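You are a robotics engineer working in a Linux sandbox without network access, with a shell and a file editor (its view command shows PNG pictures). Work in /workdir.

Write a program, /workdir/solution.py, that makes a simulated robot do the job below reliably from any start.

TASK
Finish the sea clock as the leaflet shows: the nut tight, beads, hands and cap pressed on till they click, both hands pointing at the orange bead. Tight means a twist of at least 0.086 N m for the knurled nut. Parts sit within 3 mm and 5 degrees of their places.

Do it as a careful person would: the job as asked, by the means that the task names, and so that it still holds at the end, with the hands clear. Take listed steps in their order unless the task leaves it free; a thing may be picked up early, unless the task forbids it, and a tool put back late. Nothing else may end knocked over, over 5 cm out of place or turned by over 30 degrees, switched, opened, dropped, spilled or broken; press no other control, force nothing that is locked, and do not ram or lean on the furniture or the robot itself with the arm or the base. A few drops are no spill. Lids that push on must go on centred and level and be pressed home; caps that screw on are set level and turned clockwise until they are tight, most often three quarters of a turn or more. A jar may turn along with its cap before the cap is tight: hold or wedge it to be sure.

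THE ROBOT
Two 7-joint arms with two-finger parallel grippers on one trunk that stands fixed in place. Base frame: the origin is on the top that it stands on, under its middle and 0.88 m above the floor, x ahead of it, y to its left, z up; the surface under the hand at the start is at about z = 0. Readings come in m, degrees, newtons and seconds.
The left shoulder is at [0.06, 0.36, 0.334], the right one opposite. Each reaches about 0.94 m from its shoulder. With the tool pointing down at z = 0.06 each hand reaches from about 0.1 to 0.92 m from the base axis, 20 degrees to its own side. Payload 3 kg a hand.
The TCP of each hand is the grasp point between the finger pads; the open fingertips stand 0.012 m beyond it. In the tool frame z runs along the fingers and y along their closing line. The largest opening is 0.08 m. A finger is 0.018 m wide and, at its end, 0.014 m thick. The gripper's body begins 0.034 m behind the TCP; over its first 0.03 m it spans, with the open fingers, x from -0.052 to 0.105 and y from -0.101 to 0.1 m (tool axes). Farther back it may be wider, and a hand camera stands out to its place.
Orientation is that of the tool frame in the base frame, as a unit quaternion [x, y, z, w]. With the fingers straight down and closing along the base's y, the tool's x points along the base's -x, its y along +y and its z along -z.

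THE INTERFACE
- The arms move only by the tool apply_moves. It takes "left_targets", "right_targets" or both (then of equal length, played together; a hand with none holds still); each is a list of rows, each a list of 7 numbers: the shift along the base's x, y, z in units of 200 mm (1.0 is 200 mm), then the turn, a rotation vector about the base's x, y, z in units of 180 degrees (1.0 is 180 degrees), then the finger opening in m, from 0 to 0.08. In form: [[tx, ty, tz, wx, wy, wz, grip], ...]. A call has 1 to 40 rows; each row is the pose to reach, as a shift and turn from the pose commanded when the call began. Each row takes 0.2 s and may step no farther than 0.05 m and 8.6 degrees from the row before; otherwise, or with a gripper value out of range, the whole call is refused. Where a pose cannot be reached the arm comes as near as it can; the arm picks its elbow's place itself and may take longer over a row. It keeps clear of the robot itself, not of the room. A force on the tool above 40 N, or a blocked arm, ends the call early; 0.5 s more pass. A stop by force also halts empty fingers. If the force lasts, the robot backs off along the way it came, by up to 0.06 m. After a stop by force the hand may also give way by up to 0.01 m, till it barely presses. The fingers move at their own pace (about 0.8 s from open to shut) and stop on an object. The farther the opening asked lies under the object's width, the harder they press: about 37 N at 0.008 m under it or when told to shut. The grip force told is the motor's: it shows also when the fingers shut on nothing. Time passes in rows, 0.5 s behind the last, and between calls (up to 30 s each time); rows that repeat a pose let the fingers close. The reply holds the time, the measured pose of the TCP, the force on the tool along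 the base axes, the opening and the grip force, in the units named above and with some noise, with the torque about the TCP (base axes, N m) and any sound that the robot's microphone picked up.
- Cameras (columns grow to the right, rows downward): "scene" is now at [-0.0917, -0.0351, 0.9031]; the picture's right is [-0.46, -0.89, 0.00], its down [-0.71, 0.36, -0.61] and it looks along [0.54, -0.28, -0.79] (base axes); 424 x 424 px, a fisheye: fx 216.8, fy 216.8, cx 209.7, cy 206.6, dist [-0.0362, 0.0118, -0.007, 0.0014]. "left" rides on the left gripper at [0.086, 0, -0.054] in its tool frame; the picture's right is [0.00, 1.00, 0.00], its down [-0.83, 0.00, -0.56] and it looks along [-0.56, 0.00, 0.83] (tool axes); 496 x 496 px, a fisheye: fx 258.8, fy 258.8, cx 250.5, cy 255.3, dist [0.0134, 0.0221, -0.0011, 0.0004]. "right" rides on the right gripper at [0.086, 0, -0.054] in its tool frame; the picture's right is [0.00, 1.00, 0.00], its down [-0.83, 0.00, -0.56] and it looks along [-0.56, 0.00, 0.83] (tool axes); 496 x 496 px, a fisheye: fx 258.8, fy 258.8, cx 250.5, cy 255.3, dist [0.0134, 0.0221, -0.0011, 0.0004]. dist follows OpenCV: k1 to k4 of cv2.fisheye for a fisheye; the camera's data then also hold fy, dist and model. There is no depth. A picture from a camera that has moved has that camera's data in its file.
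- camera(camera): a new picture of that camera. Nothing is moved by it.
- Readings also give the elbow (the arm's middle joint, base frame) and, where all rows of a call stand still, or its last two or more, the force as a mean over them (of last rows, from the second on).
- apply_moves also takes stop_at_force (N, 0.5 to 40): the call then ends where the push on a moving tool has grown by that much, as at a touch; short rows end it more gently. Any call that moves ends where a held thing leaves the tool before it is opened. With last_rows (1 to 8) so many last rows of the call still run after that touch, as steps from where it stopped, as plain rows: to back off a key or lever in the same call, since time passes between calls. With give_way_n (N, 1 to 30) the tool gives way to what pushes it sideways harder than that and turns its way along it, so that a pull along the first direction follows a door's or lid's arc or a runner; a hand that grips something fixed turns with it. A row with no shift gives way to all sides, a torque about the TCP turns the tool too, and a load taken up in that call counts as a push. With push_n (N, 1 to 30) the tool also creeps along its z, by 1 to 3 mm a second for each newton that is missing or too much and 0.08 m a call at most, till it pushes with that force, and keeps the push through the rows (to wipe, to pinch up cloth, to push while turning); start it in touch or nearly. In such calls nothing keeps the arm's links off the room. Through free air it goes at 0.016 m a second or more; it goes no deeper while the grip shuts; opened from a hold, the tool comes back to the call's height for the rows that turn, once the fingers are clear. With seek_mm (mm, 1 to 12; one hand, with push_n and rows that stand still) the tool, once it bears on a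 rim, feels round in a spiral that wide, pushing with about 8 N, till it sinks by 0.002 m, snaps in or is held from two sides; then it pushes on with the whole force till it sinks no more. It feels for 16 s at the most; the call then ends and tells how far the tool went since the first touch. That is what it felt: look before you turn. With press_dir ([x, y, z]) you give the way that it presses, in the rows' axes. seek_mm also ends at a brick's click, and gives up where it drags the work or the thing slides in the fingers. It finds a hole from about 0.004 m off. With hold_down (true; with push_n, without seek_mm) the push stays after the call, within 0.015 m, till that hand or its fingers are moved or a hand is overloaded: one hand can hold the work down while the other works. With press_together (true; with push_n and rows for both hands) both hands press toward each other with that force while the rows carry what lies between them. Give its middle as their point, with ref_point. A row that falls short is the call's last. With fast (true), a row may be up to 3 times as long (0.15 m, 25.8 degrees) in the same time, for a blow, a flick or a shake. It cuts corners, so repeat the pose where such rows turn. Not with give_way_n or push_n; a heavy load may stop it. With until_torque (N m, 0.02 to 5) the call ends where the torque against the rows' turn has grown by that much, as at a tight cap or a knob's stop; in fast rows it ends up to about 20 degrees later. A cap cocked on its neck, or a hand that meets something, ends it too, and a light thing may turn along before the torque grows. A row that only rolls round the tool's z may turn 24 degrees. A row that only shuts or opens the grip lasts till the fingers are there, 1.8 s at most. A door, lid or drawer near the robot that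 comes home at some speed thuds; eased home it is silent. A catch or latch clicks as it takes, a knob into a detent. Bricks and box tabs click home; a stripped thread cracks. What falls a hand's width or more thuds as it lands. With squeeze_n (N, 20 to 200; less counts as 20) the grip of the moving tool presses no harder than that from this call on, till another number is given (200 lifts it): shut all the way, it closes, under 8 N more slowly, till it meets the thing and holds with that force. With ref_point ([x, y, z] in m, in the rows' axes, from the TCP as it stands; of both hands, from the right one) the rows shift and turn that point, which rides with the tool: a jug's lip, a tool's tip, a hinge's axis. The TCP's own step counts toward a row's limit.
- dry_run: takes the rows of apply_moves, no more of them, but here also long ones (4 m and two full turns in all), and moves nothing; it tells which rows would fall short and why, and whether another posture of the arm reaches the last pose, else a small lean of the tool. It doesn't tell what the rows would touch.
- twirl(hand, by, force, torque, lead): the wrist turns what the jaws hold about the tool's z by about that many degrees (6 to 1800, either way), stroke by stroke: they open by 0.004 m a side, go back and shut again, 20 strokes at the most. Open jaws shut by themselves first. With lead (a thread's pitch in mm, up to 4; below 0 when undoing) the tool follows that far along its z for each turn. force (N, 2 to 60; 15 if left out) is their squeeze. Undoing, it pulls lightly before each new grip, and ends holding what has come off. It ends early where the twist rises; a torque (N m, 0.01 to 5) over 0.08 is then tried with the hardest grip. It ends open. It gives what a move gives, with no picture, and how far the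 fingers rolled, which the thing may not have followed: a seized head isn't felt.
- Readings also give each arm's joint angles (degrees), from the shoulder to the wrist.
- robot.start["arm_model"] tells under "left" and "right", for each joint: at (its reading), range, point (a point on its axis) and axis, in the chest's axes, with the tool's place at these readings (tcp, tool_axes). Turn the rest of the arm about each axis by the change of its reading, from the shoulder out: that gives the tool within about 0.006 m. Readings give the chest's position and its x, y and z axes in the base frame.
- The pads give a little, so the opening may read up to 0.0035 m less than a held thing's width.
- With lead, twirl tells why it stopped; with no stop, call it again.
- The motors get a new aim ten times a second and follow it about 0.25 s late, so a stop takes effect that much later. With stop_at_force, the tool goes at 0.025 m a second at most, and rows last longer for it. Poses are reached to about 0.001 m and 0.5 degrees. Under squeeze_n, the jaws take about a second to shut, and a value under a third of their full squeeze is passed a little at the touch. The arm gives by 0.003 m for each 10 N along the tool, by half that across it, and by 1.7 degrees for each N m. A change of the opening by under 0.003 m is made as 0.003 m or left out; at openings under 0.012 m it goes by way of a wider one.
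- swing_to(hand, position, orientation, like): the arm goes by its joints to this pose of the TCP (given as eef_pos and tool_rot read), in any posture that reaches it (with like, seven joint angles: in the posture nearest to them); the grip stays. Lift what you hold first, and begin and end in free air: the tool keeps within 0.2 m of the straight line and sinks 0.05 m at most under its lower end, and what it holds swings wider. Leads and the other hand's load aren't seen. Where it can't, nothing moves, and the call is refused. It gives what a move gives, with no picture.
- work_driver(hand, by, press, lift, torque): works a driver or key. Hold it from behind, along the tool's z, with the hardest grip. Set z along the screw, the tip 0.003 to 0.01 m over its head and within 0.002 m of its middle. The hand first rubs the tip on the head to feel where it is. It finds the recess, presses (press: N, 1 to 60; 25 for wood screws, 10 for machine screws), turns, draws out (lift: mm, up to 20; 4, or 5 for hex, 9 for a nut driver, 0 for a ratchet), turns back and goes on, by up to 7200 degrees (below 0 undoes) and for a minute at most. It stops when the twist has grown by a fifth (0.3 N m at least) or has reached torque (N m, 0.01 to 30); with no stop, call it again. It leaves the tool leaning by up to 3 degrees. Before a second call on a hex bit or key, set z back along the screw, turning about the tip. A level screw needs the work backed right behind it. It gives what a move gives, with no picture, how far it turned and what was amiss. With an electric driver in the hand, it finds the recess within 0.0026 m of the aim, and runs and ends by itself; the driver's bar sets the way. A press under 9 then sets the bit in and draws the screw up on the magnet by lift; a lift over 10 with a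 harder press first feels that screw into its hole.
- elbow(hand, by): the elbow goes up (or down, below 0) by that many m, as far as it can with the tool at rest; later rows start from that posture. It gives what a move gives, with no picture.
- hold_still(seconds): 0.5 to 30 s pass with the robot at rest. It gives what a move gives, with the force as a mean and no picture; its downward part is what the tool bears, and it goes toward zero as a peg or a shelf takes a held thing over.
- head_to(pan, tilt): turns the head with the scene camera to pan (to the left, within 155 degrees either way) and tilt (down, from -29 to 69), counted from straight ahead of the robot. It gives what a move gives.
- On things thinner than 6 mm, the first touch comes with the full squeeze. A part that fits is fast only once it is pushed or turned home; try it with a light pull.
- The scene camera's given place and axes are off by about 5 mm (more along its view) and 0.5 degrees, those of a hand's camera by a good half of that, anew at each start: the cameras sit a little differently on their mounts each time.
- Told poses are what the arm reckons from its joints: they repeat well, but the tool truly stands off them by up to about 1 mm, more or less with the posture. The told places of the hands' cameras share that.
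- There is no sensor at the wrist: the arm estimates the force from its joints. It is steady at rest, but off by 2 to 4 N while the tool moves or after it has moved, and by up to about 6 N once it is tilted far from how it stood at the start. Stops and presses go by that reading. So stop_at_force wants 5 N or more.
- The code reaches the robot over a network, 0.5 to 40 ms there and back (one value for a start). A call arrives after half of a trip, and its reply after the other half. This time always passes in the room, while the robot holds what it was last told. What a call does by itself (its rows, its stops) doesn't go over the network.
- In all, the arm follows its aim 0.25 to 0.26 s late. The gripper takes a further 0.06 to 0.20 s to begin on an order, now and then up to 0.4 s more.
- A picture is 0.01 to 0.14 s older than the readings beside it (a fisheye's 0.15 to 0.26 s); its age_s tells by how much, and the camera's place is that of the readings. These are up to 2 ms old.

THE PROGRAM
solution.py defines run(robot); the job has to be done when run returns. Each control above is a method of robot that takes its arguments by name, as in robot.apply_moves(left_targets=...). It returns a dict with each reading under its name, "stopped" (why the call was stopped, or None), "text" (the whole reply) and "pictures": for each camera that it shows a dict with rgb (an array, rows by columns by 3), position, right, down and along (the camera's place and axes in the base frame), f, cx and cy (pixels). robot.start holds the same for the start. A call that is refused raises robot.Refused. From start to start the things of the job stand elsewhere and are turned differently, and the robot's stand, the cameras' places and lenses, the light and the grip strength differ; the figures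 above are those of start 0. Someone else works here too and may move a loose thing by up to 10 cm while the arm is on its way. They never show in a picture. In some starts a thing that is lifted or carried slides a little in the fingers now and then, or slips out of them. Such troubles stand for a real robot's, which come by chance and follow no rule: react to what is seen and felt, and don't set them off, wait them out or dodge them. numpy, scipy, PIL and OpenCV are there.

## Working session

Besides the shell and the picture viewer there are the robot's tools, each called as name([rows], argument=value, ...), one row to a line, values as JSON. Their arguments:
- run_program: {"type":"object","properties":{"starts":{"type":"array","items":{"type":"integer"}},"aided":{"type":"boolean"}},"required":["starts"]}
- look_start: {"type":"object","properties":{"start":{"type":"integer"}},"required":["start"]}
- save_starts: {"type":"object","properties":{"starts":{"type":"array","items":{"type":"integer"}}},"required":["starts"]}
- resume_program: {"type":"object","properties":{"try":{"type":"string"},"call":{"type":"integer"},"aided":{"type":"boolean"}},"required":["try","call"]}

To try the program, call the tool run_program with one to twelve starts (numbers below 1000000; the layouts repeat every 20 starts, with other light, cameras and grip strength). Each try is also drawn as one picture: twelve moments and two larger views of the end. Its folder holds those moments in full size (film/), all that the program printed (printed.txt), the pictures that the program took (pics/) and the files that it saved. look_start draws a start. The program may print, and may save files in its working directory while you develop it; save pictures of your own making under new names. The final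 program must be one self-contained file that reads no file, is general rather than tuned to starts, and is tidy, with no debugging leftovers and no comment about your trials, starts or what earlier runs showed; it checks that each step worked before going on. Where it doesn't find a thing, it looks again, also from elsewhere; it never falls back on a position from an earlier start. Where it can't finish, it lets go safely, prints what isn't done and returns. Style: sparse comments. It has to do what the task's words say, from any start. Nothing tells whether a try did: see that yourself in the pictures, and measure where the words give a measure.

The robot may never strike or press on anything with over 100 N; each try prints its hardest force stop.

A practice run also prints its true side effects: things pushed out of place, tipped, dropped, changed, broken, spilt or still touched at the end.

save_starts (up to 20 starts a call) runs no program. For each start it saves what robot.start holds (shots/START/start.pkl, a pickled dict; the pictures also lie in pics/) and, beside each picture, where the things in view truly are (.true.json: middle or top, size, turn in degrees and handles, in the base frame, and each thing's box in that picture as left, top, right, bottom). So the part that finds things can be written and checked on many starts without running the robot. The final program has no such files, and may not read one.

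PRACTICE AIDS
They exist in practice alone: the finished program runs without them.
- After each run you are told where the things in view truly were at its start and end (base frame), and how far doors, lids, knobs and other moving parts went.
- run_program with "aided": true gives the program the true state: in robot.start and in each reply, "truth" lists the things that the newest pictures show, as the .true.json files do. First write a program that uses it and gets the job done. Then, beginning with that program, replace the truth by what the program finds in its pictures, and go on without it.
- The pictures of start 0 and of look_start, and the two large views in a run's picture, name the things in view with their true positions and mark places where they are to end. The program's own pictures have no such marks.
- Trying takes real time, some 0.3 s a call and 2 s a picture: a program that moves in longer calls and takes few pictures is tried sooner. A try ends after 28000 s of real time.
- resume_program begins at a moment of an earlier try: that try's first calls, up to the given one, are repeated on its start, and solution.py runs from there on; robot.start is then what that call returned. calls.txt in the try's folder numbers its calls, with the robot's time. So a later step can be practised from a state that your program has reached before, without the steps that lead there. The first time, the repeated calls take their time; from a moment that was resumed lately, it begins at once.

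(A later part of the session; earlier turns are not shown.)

```bash
cd /workdir && cat src/c_chain.py src/f_parts.py src/g_scene.py
```

```text
class Chain:
    """Kinematics of one arm, from the robot's own arm model."""

    def __init__(self, start, hand):
        model, chest = start['arm_model'][hand], np.array(start['chest position'])
        self.at = np.array(model['at'])
        self.low, self.high = np.array(model['range']).T
        self.points = np.array(model['point']) + chest
        self.axes = np.array([a / np.linalg.norm(a) for a in np.array(model['axis'])])
        self.tcp = np.array(model['tcp']) + chest
        self.tool = np.array(model['tool_axes']).T
        self.shoulder = self.points[0]
        self.sense = np.sign(self.axes[0][2])

    def forward(self, q):
        R, t, points, axes = np.eye(3), np.zeros(3), [], []
        for p, a, d in zip(self.points, self.axes, q - self.at):
            points.append(R @ p + t)
            axes.append(R @ a)
            Q = turn(a, d)
            t, R = t + R @ (p - Q @ p), R @ Q
        return R @ self.tcp + t, R @ self.tool, np.array(points), np.array(axes)

    def inverse(self, p, yaw, pitch=0.0):
        """Joint angles with the elbow up, or None."""
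        R = attitude(yaw, pitch)
        out = p - 0.21 * R[:, 2] - self.shoulder
        swing, far = bearing(out), np.hypot(out[0], out[1])
        middle = (self.low[6] + self.high[6]) / 2
        roll = middle + wrap(self.sense * (swing - yaw) - middle)
        q = np.array([self.sense * swing, 150 * far - 58, 0, 195 - 130 * far, 0, 45, roll])
        rest, keep = q.copy(), np.diag([0.004, 0, 0.02, 0, 0.006, 0, 0])
        for step in range(40):
            tcp, tool, points, axes = self.forward(q)
            miss = np.r_[p - tcp, 0.3 * cv2.Rodrigues(R @ tool.T)[0].ravel()]
            if step > 8 and np.abs(miss).max() < 2e-4:
                return q
            J = np.vstack([np.cross(axes, tcp - points).T, 0.3 * axes.T])
            pull = keep @ keep * (step < 8)
            dq = np.linalg.solve(J.T @ J + pull + 1e-4 * np.eye(7), J.T @ miss - pull @ np.radians(q - rest))
            q = np.clip(q + np.clip(np.degrees(dq), -20, 20), self.low + 1.5, self.high - 1.5)
        return None


class Kind:
    """A sort of round part; its outline is tabled, in complex numbers, for every angle between axis and view."""

    def __init__(self, name, colour, radius, height, shoulder=0.0, blade=0.0):
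        self.name, self.colour, self.radius, self.height = name, colour, radius, height
        self.domed, self.blade = shoulder > 0, blade
        arc = np.linspace(0, np.pi / 2, 6)
        self.r = np.r_[radius, radius - shoulder * (1 - np.cos(arc))]
        self.h = np.r_[-height / 2, height / 2 - shoulder * (1 - np.sin(arc))]
        rings = self.r[:, None] * np.exp(1j * np.linspace(0, 2 * np.pi, 48))
        outlines = []
        for angle in np.radians(np.arange(0, 181, 3)):
            z = self.h[:, None] * np.sin(angle) + rings.real * np.cos(angle) + 1j * rings.imag
            z = (z / (1 + (self.h[:, None] * np.cos(angle) - rings.real * np.sin(angle)) / 0.16)).ravel()
            hull = cv2.convexHull(np.float32(np.c_[z.real, z.imag] * 1e3), returnPoints=False).ravel()
            z = z[np.r_[hull, hull[0]]]
            run = np.r_[0, np.cumsum(np.abs(np.diff(z)))]
            outlines.append(np.interp(np.linspace(0, run[-1], 48, endpoint=False), run, z))
        self.outlines = np.array(outlines)
        tangent = np.roll(self.outlines, 1, axis=1) - np.roll(self.outlines, -1, axis=1)
        self.normals = 1j * tangent / np.abs(tangent)

    def depth(self, axes):
        """How far the part's middle stands over what it lies on."""
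        up = np.asarray(axes)[..., 2:]
        return (self.r * np.sqrt(np.clip(1 - up ** 2, 0, 1)) - self.h * up).max(-1)


WASHER = Kind('washer', 'black', 0.0112, 0.003)
NUT = Kind('nut', 'brass', 0.0121, 0.009)
ORANGE = Kind('orange bead', 'orange', 0.0079, 0.0124, shoulder=0.003)
WHITE = Kind('white bead', 'pale', 0.0075, 0.0124, shoulder=0.003)
SHORT = Kind('short hand', 'black', 0.0076, 0.009, blade=0.046)
LONG = Kind('long hand', 'red', 0.0076, 0.009, blade=0.07)
CAP = Kind('cap', 'pale', 0.006, 0.012, shoulder=0.0028)
BLADE_DROP = 0.0035


class Patch:
    """What a view shows round a point, redrawn square to the line of sight."""
    STEP = 0.0003

    def __init__(self, view, kind, centre, half):
        self.kind, self.centre, self.sight = kind, centre, unit(centre - view.eye)
        self.range = np.linalg.norm(centre - view.eye)
        self.margin = 1.4 * self.range / view.f[0]
        right = unit(np.cross(self.sight, view.R[:, 1]))
        down = np.cross(self.sight, right)
        self.across = right + 1j * down
        flat = grid([0, 0, 0], half, half, self.STEP)
        points = centre + flat[..., 1:2] * right + flat[..., :1] * down
        self.rgb = view.sample(points)
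        self.alike, self.light = view.sample(points, view.alike(kind.colour)), tones(blur(self.rgb, 1.2))[..., 2]
        gy, gx = np.gradient(self.light - blur(self.light, 6), self.STEP * 1000)
        self.edges = (gx + 1j * gy) ** 2 / (cv2.dilate(gx ** 2 + gy ** 2, np.ones((5, 5))) + 0.025 ** 2)

    def at(self, image, z):
        middle = len(image) // 2
        i, j = (np.clip(np.rint(v / self.STEP).astype(int) + middle, 0, 2 * middle) for v in (z.imag, z.real))
        return image[i, j]

    def outline(self, centres, axes):
        row = np.rint(np.degrees(np.arccos(np.clip(axes @ self.sight, -1, 1))) / 3).astype(int)
        spin = np.exp(1j * np.angle(axes @ self.across))[..., None]
        scale = self.range / (self.range + (centres - self.centre) @ self.sight)[..., None]
        middle = ((centres - self.centre) @ self.across)[..., None] * scale
        return middle, middle + self.kind.outlines[row] * spin * scale, self.kind.normals[row] * spin

    def score(self, centres, axes, slack=1):
        """How well the colours follow the part's outline, and whether its hole is where it should be."""
        middle, outline, normals = self.outline(centres, axes)
        inside, outside = (self.at(self.alike, outline + s * self.margin * normals) for s in (-slack, slack))
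        edges = (self.at(self.edges, outline) * normals.conj() ** 2).real
        score = (inside - outside + 0.5 * inside * outside * edges).mean(-1)
        if self.kind.domed:
            facing, along = axes @ self.sight, (axes @ self.across)[..., None]
            end = middle - np.sign(facing)[..., None] * along * self.kind.height / 2
            flanks = self.at(self.light, end + np.exp(1j * np.angle(along)) * [0.004j, -0.004j]).min(-1)
            hole = np.clip(flanks - self.at(self.light, end)[..., 0] - 0.35, -0.1, 0.4)
            score = score + 0.5 * hole * np.sign(facing) * ramp(np.abs(facing), 0.2, 0.45)
        return score


def tilted(tilt, azimuth):
    return np.sin(np.radians(tilt)) * heading(azimuth) + np.cos(np.radians(tilt)) * UP


ANY_WAY = np.array([UP, -UP] + [tilted(90, a) for a in range(0, 360, 15)]
                   + [tilted(t, a) for t in (25, 45, 65, 135) for a in range(0, 360, 20)])
STEADY = 26


def fit_part(kind, views, guess, grounds, reach, axes=ANY_WAY):
    """The (score, middle, axis) that best explain the views, for a part that lies on one of the ground heights."""
    start = at_height(guess, np.mean(grounds) + kind.height / 2)
    patches = [Patch(view, kind, start, reach + kind.radius + 0.006 + np.ptp(grounds) / 2) for view in views]
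    places = np.concatenate([grid(at_height(guess, z), reach, reach, 0.001).reshape(-1, 3) for z in grounds])
    centres = places[:, None] + kind.depth(axes)[:, None] * UP
    coarse = sum(patch.score(centres, axes) for patch in patches).argmax(0)
    nudges = grid([0, 0, 0], 0.0012, 0.0012, 0.0003).reshape(-1, 1, 3)
    centres = centres[coarse, np.arange(len(axes))] + nudges
    scores = np.array([patch.score(centres, axes) for patch in patches]) - 2e4 * (nudges ** 2).sum(-1)
    steady = np.abs(np.sin(2 * np.arccos(axes[:, 2]))) < 0.1
    total = scores.max(1).mean(0) - 0.04 * ~steady
    k = total.argmax()
    weights = np.exp(100 * (scores[..., k] - scores[..., k].max(1, keepdims=True)))
    return total[k], (weights / weights.sum(1, keepdims=True)).mean(0) @ centres[:, k], axes[k]


def fit_on_pin(kind, view, foot, rises):
    """The (score, rise) that best explain the view, for a part that is threaded on the pin at foot."""
    centres = foot + (rises[:, None] + kind.height / 2) * UP
    patch = Patch(view, kind, centres.mean(0), np.ptp(rises) / 2 + kind.radius + 0.008)
    scores = np.mean([patch.score(centres, UP, slack) for slack in (1, 2, 3)], axis=0)
    return scores.max(), np.average(rises, weights=np.exp(40 * (scores - scores.max())))


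def fit_blade(kind, views, root, slopes=(0,), pointings=range(0, 360, 3)):
    """The (score, direction) of a hand's blade, which starts near root and rises by one of the slopes."""
    stations, across = np.linspace(0.011, kind.blade - 0.005, 20), np.linspace(-0.009, 0.009, 19)
    profile = (1 - (across / 0.0037) ** 2) * np.exp(-0.5 * (across / 0.0037) ** 2)
    profile = (profile - profile.mean()) / 3.8

    def score(way, shift):
        points = root + stations[:, None, None] * way + (across[:, None] + shift) * unit(np.cross(way, UP))
        return np.mean([view.sample(points, view.alike(kind.colour)) @ profile for view in views])

    slope, pointing = max(product(slopes, pointings), key=lambda c: score(tilted(90 - c[0], c[1]), 0))
    ways = [tilted(90 - slope, pointing + d) for d in np.arange(-4, 4.1, 0.5)]
    way, shift = max(product(ways, np.linspace(-0.0012, 0.0012, 7)), key=lambda c: score(*c) - 5e3 * c[1] ** 2)
    return score(way, shift), way


class Part:
    """A loose part as it was last seen; blade is the direction in which a hand points."""

    def __init__(self, kind, score, centre, axis=UP, blade=None):
        self.kind, self.score, self.centre, self.axis, self.blade = kind, score, centre, axis, blade
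        self.upright, self.ground = axis[2] > 0.98, centre[2] - kind.depth(axis)

    def along_blade(self):
        if self.blade is None:
            return np.zeros((0, 3))
        return self.centre - BLADE_DROP * self.axis + np.arange(0.012, self.kind.blade, 0.004)[:, None] * self.blade

    def posts(self):
        body = [*self.centre[:2], self.kind.radius + 0.002 * (not self.upright), 2 * self.centre[2] - self.ground]
        return [body] + [[x, y, 0.004, z + 0.003] for x, y, z in self.along_blade()]


class Seat(namedtuple('Seat', 'kind hour rise')):
    """Where a part belongs: on the pin at an hour or else on the spindle, that far over the face."""

    def foot(self, clock):
        return clock.centre if self.hour is None else clock.at(self.hour, PIN_RADIUS)

    def centre(self, clock):
        return self.foot(clock) + (self.rise + self.kind.height / 2) * UP

    @property
    def top(self):
        return SPINDLE_TOP if self.hour is None else PIN_TOP

    def __str__(self):
        return self.kind.name + ('' if self.hour is None else f" at {self.hour} o'clock")


SEATS = (Seat(WASHER, None, 0.0), Seat(NUT, None, 0.003), Seat(ORANGE, 12, 0.0), Seat(WHITE, 3, 0.0),
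         Seat(WHITE, 6, 0.0), Seat(WHITE, 9, 0.0), Seat(SHORT, None, 0.012), Seat(LONG, None, 0.0222),
         Seat(CAP, None, 0.0325))
PEG_Z, PIN_TOP, SPINDLE_TOP = 0.017, 0.007, 0.038
FAINT, CLEAR = 0.3, 0.48


def peaks(image, floor):
    """The cells of the local maxima, the highest first."""
    cells = np.argwhere((image == ndimage.maximum_filter(image, 15)) & (image > floor))
    return sorted(map(tuple, cells), key=lambda cell: -image[cell])


class Scene:
    """What is known of the board, the clock and the parts."""

    def __init__(self, board, clock):
        self.board, self.clock, self.parts, self.peg, self.to_do = board, clock, [], None, list(SEATS)

    def ground(self, points):
        on_face = np.linalg.norm((points - self.clock.centre)[..., :2], axis=-1) < FACE_RADIUS
        return np.where(on_face, FACE_Z, BOARD_Z * (self.board.inset(points) > 0))

    def grounds(self, kind, p):
        """The heights on which a part near p may lie."""
        near = self.ground(p + np.array([0.005 * heading(a) for a in range(0, 360, 45)]))
        if kind is WASHER and (self.peg is None or flat_distance(p, self.peg) < 0.006):
            near = np.r_[near, PEG_Z]
        return np.unique(near)

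    def fixtures(self):
        clock, face = self.clock, self.clock.centre[2]
        posts = [[*base[:2], 0.092, 0.42] for base in BASES] + [[0, 0, 0.05, 1], [0, 0, 0.075, 0.03]]
        posts += [[*clock.centre[:2], FACE_RADIUS + 0.002, face], [*clock.at(12, 0.089)[:2], 0.009, 0.022]]
        posts += [[*clock.centre[:2], 0.012, face + 0.012], [*clock.centre[:2], 0.008, face + 0.045]]
        posts += [[*clock.at(hour, PIN_RADIUS)[:2], 0.008, face + 0.013] for hour in (3, 6, 9, 12)]
        for seat in SEATS:
            if seat.kind.blade and seat not in self.to_do:
                posts += Part(seat.kind, 1, seat.centre(clock), UP, heading(clock.noon)).posts()[1:]
        return posts

    def room(self, but=None):
        """All that is in a hand's way, but for the small things at one place."""
        posts = self.fixtures() + [post for part in self.parts if part.score > CLEAR for post in part.posts()]
        posts += [] if self.peg is None else [[*self.peg[:2], 0.006, PEG_Z + 0.006]]
        return Room(self.board, [p for p in posts if but is None or p[2] > 0.02 or flat_distance(p, but) > 0.004])

    def measure(self, colour, views, guess, reach, rough=False):
        """The loose part of that colour that best explains the views."""
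        found = []
        for kind in dict.fromkeys(seat.kind for seat in self.to_do if seat.kind.colour == colour):
            if kind.blade and rough:
                guess = fit_part(kind, views, guess, [self.ground(guess)], 0.6 * kind.blade, ANY_WAY[:1])[1]
            grounds = self.grounds(kind, guess)
            level = list(grounds) == [BOARD_Z]
            axes = ANY_WAY[:1] if kind.blade else ANY_WAY[:STEADY] if level or rough else ANY_WAY
            score, centre, axis = fit_part(kind, views, guess, grounds, reach, axes)
            blade = None
            if kind.blade:
                slopes = [0] if level or len(views) == 1 else range(-10, 51, 10)
                fit, blade = fit_blade(kind, views, centre - BLADE_DROP * UP, slopes)
                score, axis = (score + min(fit, 1)) / 2, unit(UP - blade * blade[2])
            found.append(Part(kind, score, centre, -axis if axis[2] < 0 and not kind.domed else axis, blade))
        return max(found, key=lambda part: part.score)

    def standing_out(self, views, points):
        """How far the views disagree about the cloth at each point, as they do where something stands on it."""
        near, layers, maps = np.ones((3, 3)), [], [np.full(points.shape[:2], np.inf)]
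        for view in views:
            sight = (view.eye - points) / (view.eye - points)[..., 2:]
            seen = view.shows(points) & (np.linalg.norm(sight, axis=-1) < 1.55)
            for z in (0.001, BOARD_Z, FACE_Z):
                seen &= self.ground(points + z * sight) < z
            seen = ndimage.binary_erosion(seen, iterations=3)
            light = blur(np.log(view.sample(points).mean(-1) + 8), 0.9)
            light -= blur(light * seen, 5) / (blur(seen, 5) + 1e-6)
            layers.append((light, cv2.erode(light, near), cv2.dilate(light, near), seen, view.eye))
        for (a, a_low, a_high, a_seen, a_eye), (b, b_low, b_high, b_seen, b_eye) in combinations(layers, 2):
            both = a_seen & b_seen
            if np.linalg.norm(a_eye - b_eye) > 0.05 and both.any():
                apart = np.clip(np.max([a - b_high, b_low - a, b - a_high, a_low - b], axis=0), 0, 0.1)
                cover = blur(both, 4)
                maps.append(np.where(cover > 0.6, 20 * blur(apart * both, 4) / (cover + 1e-6), np.inf))
        maps = np.sort(maps, axis=0)
        quartile = np.maximum(np.isfinite(maps).sum(0, keepdims=True) - 1, 0) // 4
        return np.nan_to_num(np.take_along_axis(maps, quartile, 0)[0], posinf=0)

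    def scan(self, views):
        """Lists what may be loose parts, the likeliest first."""
        self.board = fit_board(views, [self.board], 0.004) or self.board
        cloth = self.board.centre + grid([-0.05, 0, 0], 0.2, 0.4, 0.001) @ self.board.axes.T
        points = cloth + (self.ground(cloth) + 0.008)[..., None] * UP
        weights = np.array([view.shows(points) * unit(view.eye - points)[..., 2] ** 8 for view in views], np.float32)
        shares = weights / (weights.sum(0) + 1e-9)
        colours = dict.fromkeys(seat.kind.colour for seat in self.to_do)
        fixed = Room(self.board, self.fixtures())

        def spots(image, floor):
            return [cell for cell in peaks(image, floor) if fixed.distances(points[cell][None])[0] > 0.003]

        found = []
        for colour in colours:
            image = sum(share * view.sample(points, view.alike(colour)) for view, share in zip(views, shares))
            if colour == 'pale':
                image = image * ndimage.binary_erosion(self.ground(cloth) > 0, iterations=3)
            for i, j in spots(blur(image, 4) - blur(image, 12), 0.15)[:8]:
                nearest = [views[k] for k in np.argsort(-weights[:, i, j])[:3] if weights[k, i, j] > 0]
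                if nearest:
                    found.append(self.measure(colour, nearest, points[i, j], 0.004, rough=True))
        found = [part for part in found if part.score > FAINT]
        if 'pale' in colours:
            odd = self.standing_out(views, cloth)
            odd = odd - ndimage.grey_opening(odd, 25) / 2
            found += [Part(WHITE, FAINT * odd[cell] / 2, points[cell]) for cell in spots(odd, 0.25)[:14]]
        self.parts = []
        for part in sorted(found, key=lambda part: -part.score - 0.2 * (part.blade is not None)):
            rivals = [other for other in self.parts if other.score > CLEAR or other.kind.colour == part.kind.colour]
            if all(flat_distance(part.centre, post) > post[2] + 0.005 for other in rivals for post in other.posts()):
                self.parts.append(part)
```

```bash
cd /workdir && cat src/p_eyes.py src/r_job.py
```

```text
class Watch:
    """Chooses the working arm and keeps the scene up to date with its camera."""

    def __init__(self, robot):
        self.arms = [Arm(robot, 'right'), Arm(robot, 'left')]
        self.arm, self.scene = self.arms[0], None

    def begin(self):
        for arm in self.arms:
            arm.move(arm.aim + [-0.03, 0, 0.06])
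            arm.move(np.array([0.3, arm.aim[1], arm.aim[2] + 0.04]), step=0.03)
        idle = self.arms[1]
        idle.swing(idle.rest.p, attitude(0), idle.chain.inverse(*idle.rest))
        clock, view = self.overlook()
        guesses = [Board(p, 0) for p in grid(clock.centre + [0.012, 0, 0], 0.11, 0.12, 0.012).reshape(-1, 3)]
        board = fit_board([view], guesses, 0.014)
        if board is None:
            raise Failed('the board was not found')
        self.scene = Scene(board, clock)
        self.calibrate()
        view.correct(self.arm.mount)
        self.scene.board = fit_board([view], [board], 0.008) or board

    def overlook(self):
        """Looks for the clock from high up."""
        arm = self.arm
        for y in (0.0, 0.08, -0.08, 0.15, -0.15):
            for _ in range(2):
                p = np.array([0.3, y, 0.3])
                q = arm.chain.inverse(p, 0, 25)
                if q is None or not arm.swing(p, attitude(0, 25), q):
                    break
                view = arm.look()
                clock = spot_clock(view)
                if clock is None:
                    break
                y, before = np.clip(clock.centre[1], -0.15, 0.15), y
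                if abs(y - before) < 0.1:
                    return clock, view
        raise Failed('the clock was not found')

    def calibrate(self):
        """Finds how the camera sits on the hand, from the clock's dots as they show from all round."""
        arm, scene = self.arm, self.scene
        centre, out = scene.clock.centre, bearing(scene.clock.centre - arm.chain.shoulder)
        views = []
        for roll, pitch, side in ((-60, 0, 0), (-15, 30, 0), (-5, 0, 1), (5, 0, -1), (60, 30, 0), (100, 0, 0), (180, 0, 0)):
            yaw = out + arm.chain.sense * roll
            p = at_height(centre, TRAVEL_Z + pitch / 2000) + pitch / 1500 * heading(yaw) + 0.06 * side * heading(yaw + 90)
            views.append(arm.look_from([Pose(p + k * heading(out), yaw, pitch) for k in np.arange(0, 0.13, 0.02)], scene.room()))
        views = [view for view in views if view]
        if len(views) < 3:
            raise Setback('the camera does not get round the clock')
        clock, mount = Clock(centre, rough_noon(views, centre)), arm.mount
        for reach, twist in ((0.012, 12), (0.006, 4), (0.002, 1.5)):
            sightings = [(view, find_dots(view, clock, reach, twist)) for view in views]
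            sightings = [(view, dots) for view, dots in sightings if len(dots) > 1]
            if len(sightings) < 3:
                raise Setback('too little of the clock showed')
            clock, mount, misses = fit_clock(sightings, clock, mount)
        log('CALIB', arm.hand, np.round(clock.centre * 1000, 2), round(clock.noon, 2), np.round(mount[:3] * 1000, 2), np.round(np.degrees(mount[3:6]), 2), np.round(mount[6] * 1000, 2), len(views), len(misses), np.round(np.median(misses), 2))
        if (misses < 0.8).sum() < 16:
            raise Setback('the clock did not show clearly')
        scene.clock, arm.mount, arm.calibrated = clock, mount, True

    def use(self, arm):
        if arm is not self.arm:
            if not self.arm.travel(self.arm.rest, self.scene.room()):
                raise Failed(f'the {self.arm.hand} arm cannot make way')
            self.arm = arm
        if not arm.calibrated:
            self.calibrate()

    def by_turns(self):
        return sorted(self.arms, key=lambda arm: arm is not self.arm)

    def survey(self, attempt=0):
        """Pictures the board and the cloth round it from a zigzag of places, and lists the parts."""
        board, room, views = self.scene.board, self.scene.room(), []
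        spots = [(0.0 if (k + attempt) % 2 else 0.05, y) for k, y in enumerate(np.linspace(-0.26, 0.26, 11))]
        for arm in self.by_turns():
            for x, y in spots[::1 if self.arm.aim[1] < board.centre[1] else -1]:
                poses = [Pose(board.at(x + dx, y, 0.135), 0, pitch + more)
                         for pitch in [0 if x else 20] for more, dx in ((0, 0), (10, 0.01), (10, 0.03))]
                if any(arm.can_be(pose, room, 0.08, 0.014, 0.014) for pose in poses):
                    self.use(arm)
                    arm.open(0.08)
                    views.append(arm.look_from(poses, room))
                    spots.remove((x, y))
        self.scene.scan([view for view in views if view])
        log('SCAN', *['\n      %s' % part for part in self.scene.parts[:14]])

    def glance(self, p, aside=(0.0, 0.0, 0.0)):
        """A close picture of p, if possible by an arm that can also work there."""
        def handy(arm):
            out = bearing(p - arm.chain.shoulder)
            return all(arm.chain.inverse(at_height(p, z), out) is not None for z in (p[2], TRAVEL_Z))

        for arm in sorted(self.by_turns(), key=handy, reverse=True):
            if any(arm.can_be(pose, self.scene.room(), 0.08, 0.014, 0.014) for pose in arm.lookouts(p, self.scene.board, aside)):
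                self.use(arm)
                arm.open(0.08)
                view = arm.look_at(p, self.scene.room(), aside)
                if view:
                    return view
        raise Setback('no camera gets near it')

    def inspect(self, guess):
        """What lies at a guessed part's place, seen from close by, or None."""
        scene, colour, p = self.scene, guess.kind.colour, guess.centre
        views = [self.glance(p)]
        part = scene.measure(colour, views, p, 0.009, rough=guess.blade is not None)
        if not (part.upright and part.score > 0.6 and part.ground > 0.005 and scene.board.inset(part.centre) > 0.007):
            p, inward = part.centre if part.score > CLEAR else p, bearing(scene.board.centre - p)
            views += filter(None, [self.arm.look_at(p, scene.room(), 0.075 * heading(inward + a)) for a in (-110, 0, 110)])
            part = scene.measure(colour, views, p, 0.007)
        log('INSPECT', guess.kind.name, np.round(guess.centre * 1000), '%.2f' % guess.score, '->', part)
        if part.score > CLEAR:
            return part
        if colour == 'pale' and scene.board.inset(part.centre) < 0:
            odd = scene.standing_out(views, grid(at_height(part.centre, 0), 0.03, 0.03, 0.001))
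            log('  odd', odd[26:35, 26:35].max(), np.median(odd[odd > 0]))
            if odd[26:35, 26:35].max() > 0.3 + np.median(odd):
                return Part(WHITE, FAINT, at_height(part.centre, WHITE.height / 2))
        return None

    def find(self, kind):
        """A loose part of that kind, or a pale thing on the cloth that may be one."""
        parts = None
        for attempt in range(4):
            if attempt or not self.scene.parts:
                self.survey(attempt)
            parts = self.scene.parts
            guesses = [part for part in parts if part.kind.colour == kind.colour]
            for guess in sorted(guesses, key=lambda part: (part.score < CLEAR, part.kind is not kind, -part.score)):
                part = self.inspect(guess)
                parts.remove(guess)
                parts += [part] if part else []
                if part and (part.kind is kind or part.score < CLEAR):
                    return part
                if part is None and guess.score > 0.6 and not attempt:
                    break
        raise Failed('it was not found')

    def track(self, view, reach=0.005, twist=5):
        """Fits the clock afresh to a view; tells whether it showed well enough for that."""
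        clock = self.scene.clock
        for reach, twist in ((reach, twist), (0.002, 1.5)):
            dots = find_dots(view, clock, reach, twist)
            if len(dots) < 4:
                log('TRACK few dots', len(dots))
                return False
            clock, _, misses = fit_clock([(view, dots)], clock)
        log('TRACK', np.round(clock.centre * 1000, 2), round(clock.noon, 2), np.round(misses, 1))
        if (misses < 0.8).sum() < 4:
            return False
        self.scene.clock = clock
        return True

    def find_clock(self):
        """Looks at the clock from above, and from high up if it is no longer in its place."""
        for aside in (0 * UP, 0.04 * heading(0), 0.04 * heading(120), 0.04 * heading(240)):
            view = self.arm.look_at(self.scene.clock.centre, self.scene.room(), aside)
            if view and self.track(view, 0.012, 12):
                return
            high = [Pose(np.array([0.3, np.clip(self.scene.clock.centre[1], -y, y), 0.3]), 0, 25) for y in (0.15, 0)]
            view = self.arm.look_from(high, self.scene.room())
            self.scene.clock = view and spot_clock(view) or self.scene.clock
        raise Failed('the clock was lost from sight')


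LOOSE = {WASHER: 0.003, NUT: 0.006}
TWIST = 0.14


class Job:
    """Puts the parts on one by one; every action is followed by a look at what it did."""

    def __init__(self, robot):
        self.watch = Watch(robot)
        self.scene = self.planner = self.held = None

    @property
    def arm(self):
        return self.watch.arm

    def go_over(self, pose):
        """Travels to above the pose and makes sure that the way down is in reach."""
        arm = self.arm
        above = pose._replace(p=at_height(pose.p, TRAVEL_Z))
        if not (arm.travel(above, self.scene.room()) and arm.can_follow(arm.rows(pose.p))):
            self.planner.shunned.append((arm, pose))
            raise Setback('the arm does not get there')

    def pick(self, plan):
        self.watch.use(plan.arm)
        arm, grasp, scene = plan.arm, plan.grasp, self.scene
        part, p = grasp.part, grasp.pose.p
        log('PICK', arm.hand, part, np.round(p * 1000, 1), grasp.pose[1:], 'END', np.round(plan.end.p * 1000, 1), plan.end[1:])
        arm.open(grasp.opening)
        self.go_over(grasp.pose)
        arm.lift(p[2] + 0.036)
        view = arm.look()
        score, centre, _ = fit_part(part.kind, [view], part.centre, [part.ground], 0.004, part.axis[None])
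        trust = np.array([0.5 * ramp(unit(view.eye - centre)[2], 0.5, 0.7), 1, 0]) * (score > CLEAR)
        log('NEAR', '%.2f' % score, np.round((centre - part.centre) @ turn(UP, grasp.pose.yaw) * 1000, 1), np.round(trust, 1))
        if part.score > CLEAR and score < 0.25:
            scene.parts = []
            raise Setback('it is no longer there')
        axes = turn(UP, grasp.pose.yaw)
        p = p + axes @ (trust * ((centre - part.centre) @ axes))
        arm.move(p + 0.017 * UP)
        flat_washer = part.kind is WASHER and abs(part.ground - PEG_Z) > 0.002
        if arm.move(p - 0.003 * flat_washer * UP, step=0.003, stop_at_force=7) and arm.pos[2] > p[2] + 0.003:
            self.planner.shunned.append((arm, grasp.pose))
            scene.parts = []
            raise Setback('something is under the fingers')
        if not arm.shut(20 if part.kind is WASHER else 60):
            scene.parts = []
            raise Setback('the fingers shut on nothing')
        self.held = grasp
        scene.parts.remove(part)
        if part.kind is WASHER and not flat_washer:
            scene.peg = part.centre
        arm.lift(TRAVEL_Z, step=0.01)

    def let_go(self):
        self.arm.open(self.held.opening)
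        self.held = None
        self.arm.lift(TRAVEL_Z, step=0.01)

    def put_down(self, end):
        arm, grasp = self.arm, self.held
        self.go_over(end)
        arm.move(end.p + 0.016 * UP)
        arm.move(end.p, step=0.002, stop_at_force=6)
        centre = end.p + grasp.turned(*end[1:]) @ (grasp.part.centre - grasp.pose.p)
        self.let_go()
        blade = None if grasp.part.blade is None else grasp.turned(*end[1:]) @ grasp.part.blade
        self.scene.parts.append(Part(grasp.part.kind, 2.0, centre, UP, blade))

    def fetch(self, seat):
        """Takes the seat's part, by way of the board where it has to be stood up or passed to the other arm."""
        for _ in range(7):
            part = self.watch.find(seat.kind)
            plan = self.planner.to_seat(part, seat)
            if plan:
                self.pick(plan)
                return plan.end
            plan = self.planner.to_board(part, seat)
            self.pick(plan)
            self.put_down(plan.end)
        raise Setback('it does not come to stand upright')

    def place(self, seat):
        end, scene = self.fetch(seat), self.scene
        self.go_over(end)
        self.brought = True
        if not self.watch.track(self.arm.look()):
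            self.watch.find_clock()
            self.go_over(self.held.bringing(seat.centre(scene.clock), *end[1:]))
        if seat.kind.blade:
            self.point_blade(seat, 60)
        home = self.arm.aim + seat.centre(scene.clock) - self.held.carried(self.arm)
        self.arm.move(at_height(home, TRAVEL_Z))
        self.arm.move(home + (seat.top - seat.rise + 0.003) * UP, step=0.012)
        self.lower(seat, home)

    def point_blade(self, seat, reach):
        """Rolls the held hand about its hub until the blade points at twelve o'clock."""
        arm = self.arm
        for _ in range(3):
            view, hub = arm.look(), self.held.carried(arm)
            self.watch.track(view)
            noon = self.scene.clock.noon
            score, blade = fit_blade(seat.kind, [view], hub - BLADE_DROP * UP, [0], noon + np.arange(-reach, reach, 3))
            off = wrap(bearing(blade) - noon)
            log('POINT %.2f %.1f' % (score, off))
            if score < 0.4:
                raise Setback('its blade does not show')
            if abs(off) > 0.5:
                arm.move(hub + turn(UP, -off) @ (arm.aim - hub), roll=-off, rate=5)
            if abs(off) < 3:
                return
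        raise Setback('it does not follow the fingers')

    def lower(self, seat, home):
        """Feels the held part down its pin, presses it as hard as the grip safely can if it is a push fit, and lets go."""
        arm, loose = self.arm, home[2] + LOOSE.get(seat.kind, 0.0018)
        arm.move(at_height(home, loose), step=0.002, stop_at_force=6)
        if seat.kind.blade and 'snap' not in arm.heard:
            self.point_blade(seat, 15)
        for _ in range(2):
            if arm.pos[2] > loose + 0.0015:
                arm.seek()
        if seat.kind not in LOOSE and arm.pos[2] < loose + 0.0015:
            arm.press(13, home[2] - 0.0018)
        self.let_go()

    def stand_over(self, seat, rise, opening):
        """Goes above a part on its seat, with the clock fitted afresh; gives the grasp that would take it."""
        pitch, yaws = self.planner.stances(seat)
        arm = next(iter(yaws))
        self.watch.use(arm)
        arm.open(opening)
        for _ in range(2):
            part = Part(seat.kind, 1, seat.centre(self.scene.clock) + rise * UP)
            grasp = Grasp(part, yaws[arm][0], pitch, floor=self.scene.clock.centre[2])
            if flat_distance(arm.aim, part.centre) > 0.002 or np.abs(arm.aim_R - attitude(*grasp.pose[1:])).max() > 0.02:
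                self.go_over(grasp.pose)
                if not self.watch.track(arm.look()):
                    self.watch.find_clock()
        arm.move(at_height(grasp.pose.p, TRAVEL_Z))
        return grasp

    def take_again(self, seat, rise):
        grasp = self.stand_over(seat, rise, opening_for(seat.kind))
        self.arm.move(grasp.pose.p + 0.016 * UP)
        self.arm.move(grasp.pose.p, step=0.003, stop_at_force=7)
        self.held = grasp
        if not self.arm.shut(60):
            raise Setback('the fingers shut on nothing')
        return grasp.pose.p - rise * UP

    def press(self, seat, rise):
        """Presses on the part with the fingertips, which straddle the spindle where that stands out."""
        grasp = self.stand_over(seat, rise, 0.008 if seat.kind.blade else 0.0)
        top = grasp.part.centre + (seat.kind.height / 2 + tip_depth(grasp.pose.pitch)) * UP
        self.arm.move(top + 0.008 * UP, step=0.012)
        self.arm.move(top - 0.002 * UP, step=0.002, stop_at_force=6)
        self.arm.press(29, top[2] - rise - 0.005)
        self.arm.lift(TRAVEL_Z, step=0.008)

    def screw(self, seat, rise):
        """Runs the nut down its thread and tightens it; tells whether it took the twist."""
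        self.take_again(seat, rise)
        for _ in range(5):
            if self.arm.twirl(900, torque=0.06)['stopped']:
                break
        tight = 'torque' in (self.arm.twirl(24, torque=TWIST)['stopped'] or '')
        self.let_go()
        return tight

    def look_at_seat(self, seat):
        """How far the part stands over its seat, or None if it is not on its pin, and how far a hand points off."""
        arm, scene, score = self.arm, self.scene, 0
        for attempt in range(3):
            centre = seat.centre(scene.clock)
            if attempt or flat_distance(arm.aim, centre) > 0.01:
                view = self.watch.glance(centre, 0.085 * heading(scene.clock.noon + 90 + 120 * attempt))
            else:
                view = arm.look()
            if self.watch.track(view):
                rises = np.arange(seat.rise - 0.004, seat.top + 0.001, 0.0003)
                score, rise = fit_on_pin(seat.kind, view, seat.foot(scene.clock), rises)
                rise -= seat.rise
                log('SEAT', seat, '%.2f' % score, np.round(rise * 1000, 1))
                if score > 0.4:
                    if not seat.kind.blade:
                        return rise, 0.0
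                    fit, blade = fit_blade(seat.kind, [view], seat.centre(scene.clock) + (rise - BLADE_DROP) * UP)
                    log('BLADE %.2f %.1f' % (fit, wrap(bearing(blade) - scene.clock.noon)))
                    return rise, wrap(bearing(blade) - scene.clock.noon)
            elif attempt:
                self.watch.find_clock()
        return None, 0.0

    def mount(self, seat):
        fast = self.brought = False
        for _ in range(12):
            try:
                rise, off = self.look_at_seat(seat) if self.brought else (None, 0.0)
                if rise is None:
                    fast, self.brought = seat.kind is WASHER, False
                    self.place(seat)
                elif rise > {WASHER: 0.0025, NUT: 0.009}.get(seat.kind, 0.006):
                    self.lower(seat, self.take_again(seat, rise))
                elif seat.kind is NUT and (not fast or rise > 0.003):
                    fast = self.screw(seat, rise)
                elif not fast:
                    self.press(seat, rise)
                    fast = rise < 0.0015
                elif abs(off) > 4.5:
                    raise Failed(f'it points {off:.0f} degrees off')
                else:
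                    return
            except Setback as setback:
                print(f'{seat}: {setback}')
                log('SETBACK', seat, setback)
                self.recover(seat)
            fast = fast or seat.kind is not NUT and any('snap' in arm.heard for arm in self.watch.arms)
            for arm in self.watch.arms:
                arm.heard = ''
        raise Failed('it would not go on')

    def recover(self, seat):
        """Sets down what the hand holds and lifts the hand clear."""
        arm = self.arm
        if arm.holding:
            end = self.planner.lay_down(arm, self.held, self.held.pose.pitch, self.planner.free_spots(self.held.part, seat))
            if end:
                self.put_down(end)
        elif self.held:
            self.scene.parts = []
        self.held = None
        arm.open(max(arm.grip, 0.03))
        arm.lift(max(arm.aim[2], TRAVEL_Z), step=0.012)

    def run(self):
        self.watch.begin()
        self.scene, self.planner = self.watch.scene, Planner(self.watch)
        while self.scene.to_do:
            log('=========', self.scene.to_do[0])
            self.mount(self.scene.to_do[0])
            self.scene.to_do.pop(0)
        self.arm.travel(self.arm.rest, self.scene.room())
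```

```bash
cd /workdir && cat src/d_clock.py dev/lib.py dev/spy.py dev/main.py dev/ed.py dev/show.sh build.sh; ls dev runs
```

```text
FACE_Z, FACE_RADIUS, DOT_RADIUS, PIN_RADIUS = 0.0353, 0.081, 0.0645, 0.066
DOT_HOURS = (1, 2, 4, 5, 7, 8, 10, 11)
MOUNT_SPREAD = np.array([0.002] * 3 + [0.003] * 3 + [0.0004])


class Clock:
    """The middle of the face and the bearing of twelve o'clock."""

    def __init__(self, centre, noon):
        self.centre, self.noon = np.array(centre, float), noon

    def at(self, hour, radius):
        return self.centre + radius * heading(self.noon - 30 * hour)


def coolness(rgb):
    return (rgb[..., 1] + rgb[..., 2] - 2 * rgb[..., 0]) / (rgb.sum(-1) + 30)


def rough_noon(views, centre):
    """The painted sea deepens from sand to navy toward twelve o'clock."""
    near = grid([0, 0, 0], 0.07, 0.07, 0.002).reshape(-1, 3)
    near = near[np.linalg.norm(near, axis=1) < 0.07]
    slopes = []
    for view in views:
        seen = near[view.shows(centre + near)]
        rgb = view.sample(centre + seen)
        hue = (rgb[:, 2] - rgb[:, 1]) / (np.ptp(rgb, axis=1) + 10)
        slopes.append(np.linalg.lstsq(seen + UP, hue, rcond=None)[0])
    return bearing(np.median(slopes, axis=0))


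def spot_clock(view):
    """The rough place of the clock, by its sea and its strip of sand."""
    step = 0.003
    points = grid([0.27, view.eye[1], FACE_Z], 0.24, 0.6, step)
    sea = np.clip((coolness(view.sample(points)) - 0.05) / 0.25, 0, 1).astype(np.float32)
    near = grid([0, 0, 0], 0.096, 0.096, step)
    r = np.linalg.norm(near, axis=-1)
    best, centre = 0.5, None
    for noon in range(0, 360, 10):
        water = (r < FACE_RADIUS - 0.003) & (near @ heading(noon) > -0.043)
        dry = ~water & (r < 0.096)
        score = cv2.matchTemplate(sea, (water / water.sum() - dry / dry.sum()).astype(np.float32), cv2.TM_CCORR)
        i, j = np.unravel_index(score.argmax(), score.shape)
        if score[i, j] > best and view.shows(points[i + len(near) // 2, j + len(near) // 2]):
            best, centre = score[i, j], points[i + len(near) // 2, j + len(near) // 2]
    return None if centre is None else Clock(centre, rough_noon([view], centre))


def find_dots(view, clock, reach, twist):
    """(hour, pixel) of each painted dot that shows, searched round a guess of the clock's place."""
    step = 0.0004
    points = grid(clock.centre, 0.075 + reach, 0.075 + reach, step)
    red = np.sqrt(view.sample(points)[..., 0] + 10)
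    core, fine = cv2.GaussianBlur(red, (0, 0), 2.0), cv2.GaussianBlur(red, (0, 0), 1.2)
    ring = np.zeros((21, 21), np.uint8)
    cv2.circle(ring, (10, 10), 9, 1)
    rise = np.clip(core - cv2.dilate(core, ring), 0, 1.5)
    wide, n, mid = cv2.GaussianBlur(rise, (0, 0), 2.0), round(reach / step), len(points) // 2
    best = (-1.0, None)
    for noon in clock.noon + np.arange(-twist, twist + 0.1, 0.5):
        cells = np.array([mid + np.round(DOT_RADIUS / step * heading(noon - 30 * h)[:2]) for h in DOT_HOURS], int)
        score = sum(wide[i - n:i + n + 1, j - n:j + n + 1] for i, j in cells)
        if score.max() > best[0]:
            best = (score.max(), cells + np.unravel_index(score.argmax(), score.shape) - n)
    dots = []
    offsets = np.stack(np.mgrid[-11:12, -11:12], -1)
    distance = np.linalg.norm(offsets, axis=-1)
    for hour, (i, j) in zip(DOT_HOURS, best[1]):
        local = rise[i - 6:i + 7, j - 6:j + 7]
        if local.max() < 0.3 or not view.shows(points[i, j]):
            continue
        i, j = np.array([i, j]) + np.unravel_index(local.argmax(), local.shape) - 6
        patch = fine[i - 11:i + 12, j - 11:j + 12] ** 2
        floor = np.median(patch[distance > 8.5])
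        weight = np.clip((patch - floor) / (patch[11, 11] - floor) - 0.35, 0, 0.4) * (distance < 8.5)
        shift = (weight[..., None] * offsets).sum((0, 1)) / weight.sum()
        dots.append((hour, view.project(points[i, j] + np.r_[shift * step, 0])))
    return dots


def fit_clock(sightings, clock, mount=()):
    """Fits the clock, and the camera's mount if one is given, to (view, dots) pairs; also gives the misses in pixels."""
    def unpack(x):
        return Clock([x[0], x[1], FACE_Z], np.degrees(x[2]))

    def misses(x):
        out = []
        for view, dots in sightings:
            if len(mount):
                view.correct(x[3:])
            places = np.array([unpack(x).at(hour, DOT_RADIUS) for hour, _ in dots])
            out.append((view.project(places) - [pixel for _, pixel in dots]).ravel() / 0.3)
        return np.concatenate(out + [x[3:] / MOUNT_SPREAD[:len(mount)]])

    x = np.r_[clock.centre[:2], np.radians(clock.noon), mount]
    for loss in ('soft_l1', 'cauchy'):
        x = least_squares(misses, x, loss=loss, f_scale=1.5, x_scale=0.001).x
    pixels = misses(x)[:2 * sum(len(dots) for _, dots in sightings)].reshape(-1, 2)
    return unpack(x), x[3:], 0.3 * np.linalg.norm(pixels, axis=1)
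import glob, pickle, sys, os, time
for f in sorted(glob.glob('/workdir/src/[a-y]_*.py')): exec(compile(open(f).read(), f, 'exec'))
def log(*a): pass
np.set_printoptions(suppress=True, precision=4, linewidth=200)
def save(n, im): cv2.imwrite(n, cv2.cvtColor(np.clip(im,0,255).astype(np.uint8), cv2.COLOR_RGB2BGR) if im.ndim == 3 else np.clip(im,0,255).astype(np.uint8))
def tile(ims, cols):
    h=max(i.shape[0] for i in ims); w=max(i.shape[1] for i in ims)
    rows=(len(ims)+cols-1)//cols
    M=np.zeros((rows*h,cols*w,3),np.uint8)
    for k,i in enumerate(ims):
        if i.ndim==2: i=np.dstack([i]*3)
        M[(k//cols)*h:(k//cols)*h+i.shape[0],(k%cols)*w:(k%cols)*w+i.shape[1]]=np.clip(i,0,255)
    return M
def label(im, t, col=(255,255,0)):
    im=np.ascontiguousarray(np.clip(im,0,255).astype(np.uint8))
    if im.ndim==2: im=np.dstack([im]*3)
    cv2.putText(im,str(t),(2,12),cv2.FONT_HERSHEY_SIMPLEX,0.4,col,1); return im
def load(run): return pickle.load(open(glob.glob(f'/workdir/runs/{run}*/views.pkl')[0],'rb'))
def truth(v):
    t=v['truth']; return t['things'] if isinstance(t,dict) else t
def views(run):
    L=load(run); meta=L[-1]; out=[]
    for p in L[:-1]:
        st=p['state']; h=p['hand']; hid=np.array(st[h+'_eef_pos'])+fingers(st[h+'_grip_width'])@Rotation.from_quat(st[h+'_tool_rot']).as_matrix().T
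        v=View(p,np.r_[meta.get(p['hand'],np.zeros(6)),0][:7],np.split(hid,2)); v.tag=p['tag']; v.pic=p; v.hand=p['hand']; out.append(v)
    return out,meta
def start_truth(s):
    import json
    seen={}
    for cam in ('scene','left','right'):
        for t in json.load(open(f'/workdir/shots/{s%20}/pics/000_{cam}.true.json'))['things']:
            if any(k in t['name'] for k in ('washer','nut',' hand','cap','bead')) and 'centre' in t: seen[(t['name'],tuple(t['centre']))]=t
    return list(seen.values())
def crop(v,p,n=70,zoom=3.5):
    c=v.project(np.array(p,float))
    if not (0<c[0]<496 and 0<c[1]<496): return None
    return cv2.resize(cv2.getRectSubPix(v.rgb,(n,n),tuple(map(float,c)))[::-1,::-1],None,fx=zoom,fy=zoom,interpolation=cv2.INTER_CUBIC)
def draw_fit(v, shape, centre, axis, half=0.017, zoom=2, alike=False):
    p=Patch(v,shape,centre,half); m,o,_=p.outline(centre,axis); z=o/Patch.STEP+len(p.rgb)//2*(1+1j)
    im=np.ascontiguousarray(np.clip(cv2.resize(np.dstack([p.alike*255]*3) if alike else p.rgb*1.25,None,fx=zoom,fy=zoom),0,255).astype(np.uint8))
    for q in z: cv2.circle(im,(int((q.real+.5)*zoom),int((q.imag+.5)*zoom)),1,(0,255,0),-1)
    return im
def tilt_of(axis): return round(float(np.degrees(np.arccos(np.clip(axis[2],-1,1)))))
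KIND={'white hour bead':WHITE,'orange hour bead':ORANGE,'spindle cap':CAP,'washer':WASHER,'short hand':SHORT,'long hand':LONG,'knurled nut':NUT}
def hub(t):
    c=np.array(t['centre'])
    return c - heading(t['yaw'] + 90) * (t['size'][1] / 2 - 0.008) if 'hand' in t['name'] else c


import pickle
LOG, TAG, T0 = [], [''], time.time()
LOGFILE = open('log.txt', 'w')
def log(*a): print(*a, file=LOGFILE); LOGFILE.flush()
class Spy:
    """Logs every call; development only."""
    def __init__(s, robot):
        s.robot, s.start, s.Refused, s.n, s.state = robot, robot.start, robot.Refused, 0, robot.start
        s.truth = robot.start.get('truth')
    def __getattr__(s, name):
        def call(**kw):
            hand = kw.get('hand') or kw.get('camera') or ('left' if 'left_targets' in kw else 'right')
            try: r = getattr(s.robot, name)(**kw)
            except s.Refused as e:
                s.n += 1; log('   #%d' % s.n, name, hand[0], 'REFUSED', e, np.round(kw.get('position', []), 3)); raise
            s.n += 1
            if r.get('truth'): s.truth = r['truth']
            if name == 'camera':
                v = dict(r['pictures'][hand]); v.update(hand=hand, tag=TAG[0], truth=r.get('truth'), n=s.n); v['rgb'] = np.asarray(v['rgb'], np.uint8)
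                v['state'] = {k: x for k, x in s.state.items() if k not in ('pictures', 'truth', 'arm_model')}
                LOG.append(v); log('   #%d' % s.n, 'camera', hand[0], len(LOG) - 1, TAG[0])
            elif name == 'dry_run':
                if 'every row' not in r['text']: log('   #%d' % s.n, 'dry', r['text'][:200].replace('\n', ' | '))
            else:
                s.state = r
                keep = [l[:110] for l in r['text'].split('\n') if not l.startswith(('left_', 'right_', 'chest', 'head', 'left j', 'right j', 't:', 'stops so far'))]
                R = Rotation.from_quat(r[hand + '_tool_rot']).as_matrix()
                opts = {k: v for k, v in kw.items() if k not in ('hand', 'position', 'orientation', 'like', 'left_targets', 'right_targets')}
                log('   #%d' % s.n, name[:5], hand[0], 't%.0f/%.0f' % (r['t'], time.time() - T0), np.round(np.array(r[hand + '_eef_pos']) * 1000, 1).tolist(), 'yaw %.1f pitch %.1f' % (bearing(R[:, 1]) - 90, np.degrees(np.arcsin(R[2, 0]))),
                      'F', r[hand + '_force'], 'Tz', r[hand + '_ft_torque'][2], 'w %.1f' % (1000 * r[hand + '_grip_width']), opts or '', keep or '')
            return r
        return call
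def things(r, name=None):
    t = r['things'] if isinstance(r, dict) else r
    return [x for x in t if name is None or x['name'] == name]
def dump(): pickle.dump(LOG, open('views.pkl', 'wb'))
Part.__str__ = lambda p: '%s %.2f %s T%d%s%s' % (p.kind.name, p.score, np.round(p.centre * 1000, 1).tolist(), np.degrees(np.arccos(np.clip(p.axis[2], -1, 1))), '' if p.upright else ' az %d' % bearing(p.axis), '' if p.blade is None else ' pt %.1f' % bearing(p.blade))
def finish(job):
    W = job.watch; META = {a.hand: a.mount for a in W.arms}
    if W.scene: META.update(board=(W.scene.board.centre, W.scene.board.yaw), clock_right=(W.scene.clock.centre, W.scene.clock.noon))
    LOG.append(dict(tag='meta', **META)); dump()
def run(robot):
    robot = Spy(robot)
    job = Job(robot)
    try:
        job.run()
    except (Failed, Setback) as e:
        print('FAILED', job.scene and job.scene.to_do[0], e)
    finally:
        finish(job); log('END', time.process_time(), time.time() - T0)
def sub(p, old, new):
    s=open(p).read()
    assert s.count(old)>=1, (p, old)
    open(p,'w').write(s.replace(old,new))
def between(p, a, b, new):
    s=open(p).read(); i=s.index(a); j=s.index(b,i) if b else len(s)
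    open(p,'w').write(s[:i]+new+s[j:])
#!/bin/bash
# usage: show.sh RUN [FROM_REGEX [N [all]]]
f=$(ls -d runs/$1*/ | head -1)log.txt
if [ -n "$4" ]; then X='^zzz'; else X=' swing \| camera '; fi
awk "/${2:-.}/{f=1} f" $f | grep -v '^left_\|^right_\|^chest\|^head\|^t: \|^fingers rolled\|^strokes\|^stopped: ' | grep -v "$X" | sed "s/np.float64//g; s/'stop_at_force'/saf/; s/'squeeze_n'/sq/; s/, 'press_dir': \[0, 0, -1\]//; s/   #/#/; s/ apply / /; s/ pitch / p/; s/ yaw / y/; s/, /,/g" | cut -c1-210 | head -${3:-100}
#!/bin/bash
cd /workdir; cat src/[a-y]_*.py dev/spy.py dev/${1:-main}.py > solution.py; python -c "import solution"
dev:
ba1.py
base.py
ed.py
ex1.py
ex10.py
ex11.py
ex12.py
ex13.py
ex14.py
ex15.py
ex16.py
ex17.py
ex18.py
ex19.py
ex2.py
ex20.py
ex21.py
ex3.py
ex4.py
ex5.py
ex6.py
ex7.py
ex8.py
ex9.py
fix0_left.npy
fix0_right.npy
kin.py
lib.py
main.py
mont.py
plantest.py
presses.py
show.sh
spy.py
vis.py
xarm.py
xops.py
xops2.py

runs:
002_start1
003_start0
004_start0
005_start0
006_start2
007_start0
008_start0
009_start0
010_start0
011_start0
012_start0
013_start0
014_start0
015_start13
016_start13
017_start13
018_start13
019_start5
020_start5
021_start8
022_start0
022_start1
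022_start10
022_start11
022_start4
022_start6
023_start10
024_start4
025_start4
026_start10
026_start16
027_start10
027_start15
027_start18
027_start4
027_start6
027_start8
028_start7
029_start7
030_start7
031_start7
032_start7
033_start13
033_start5
033_start9
```

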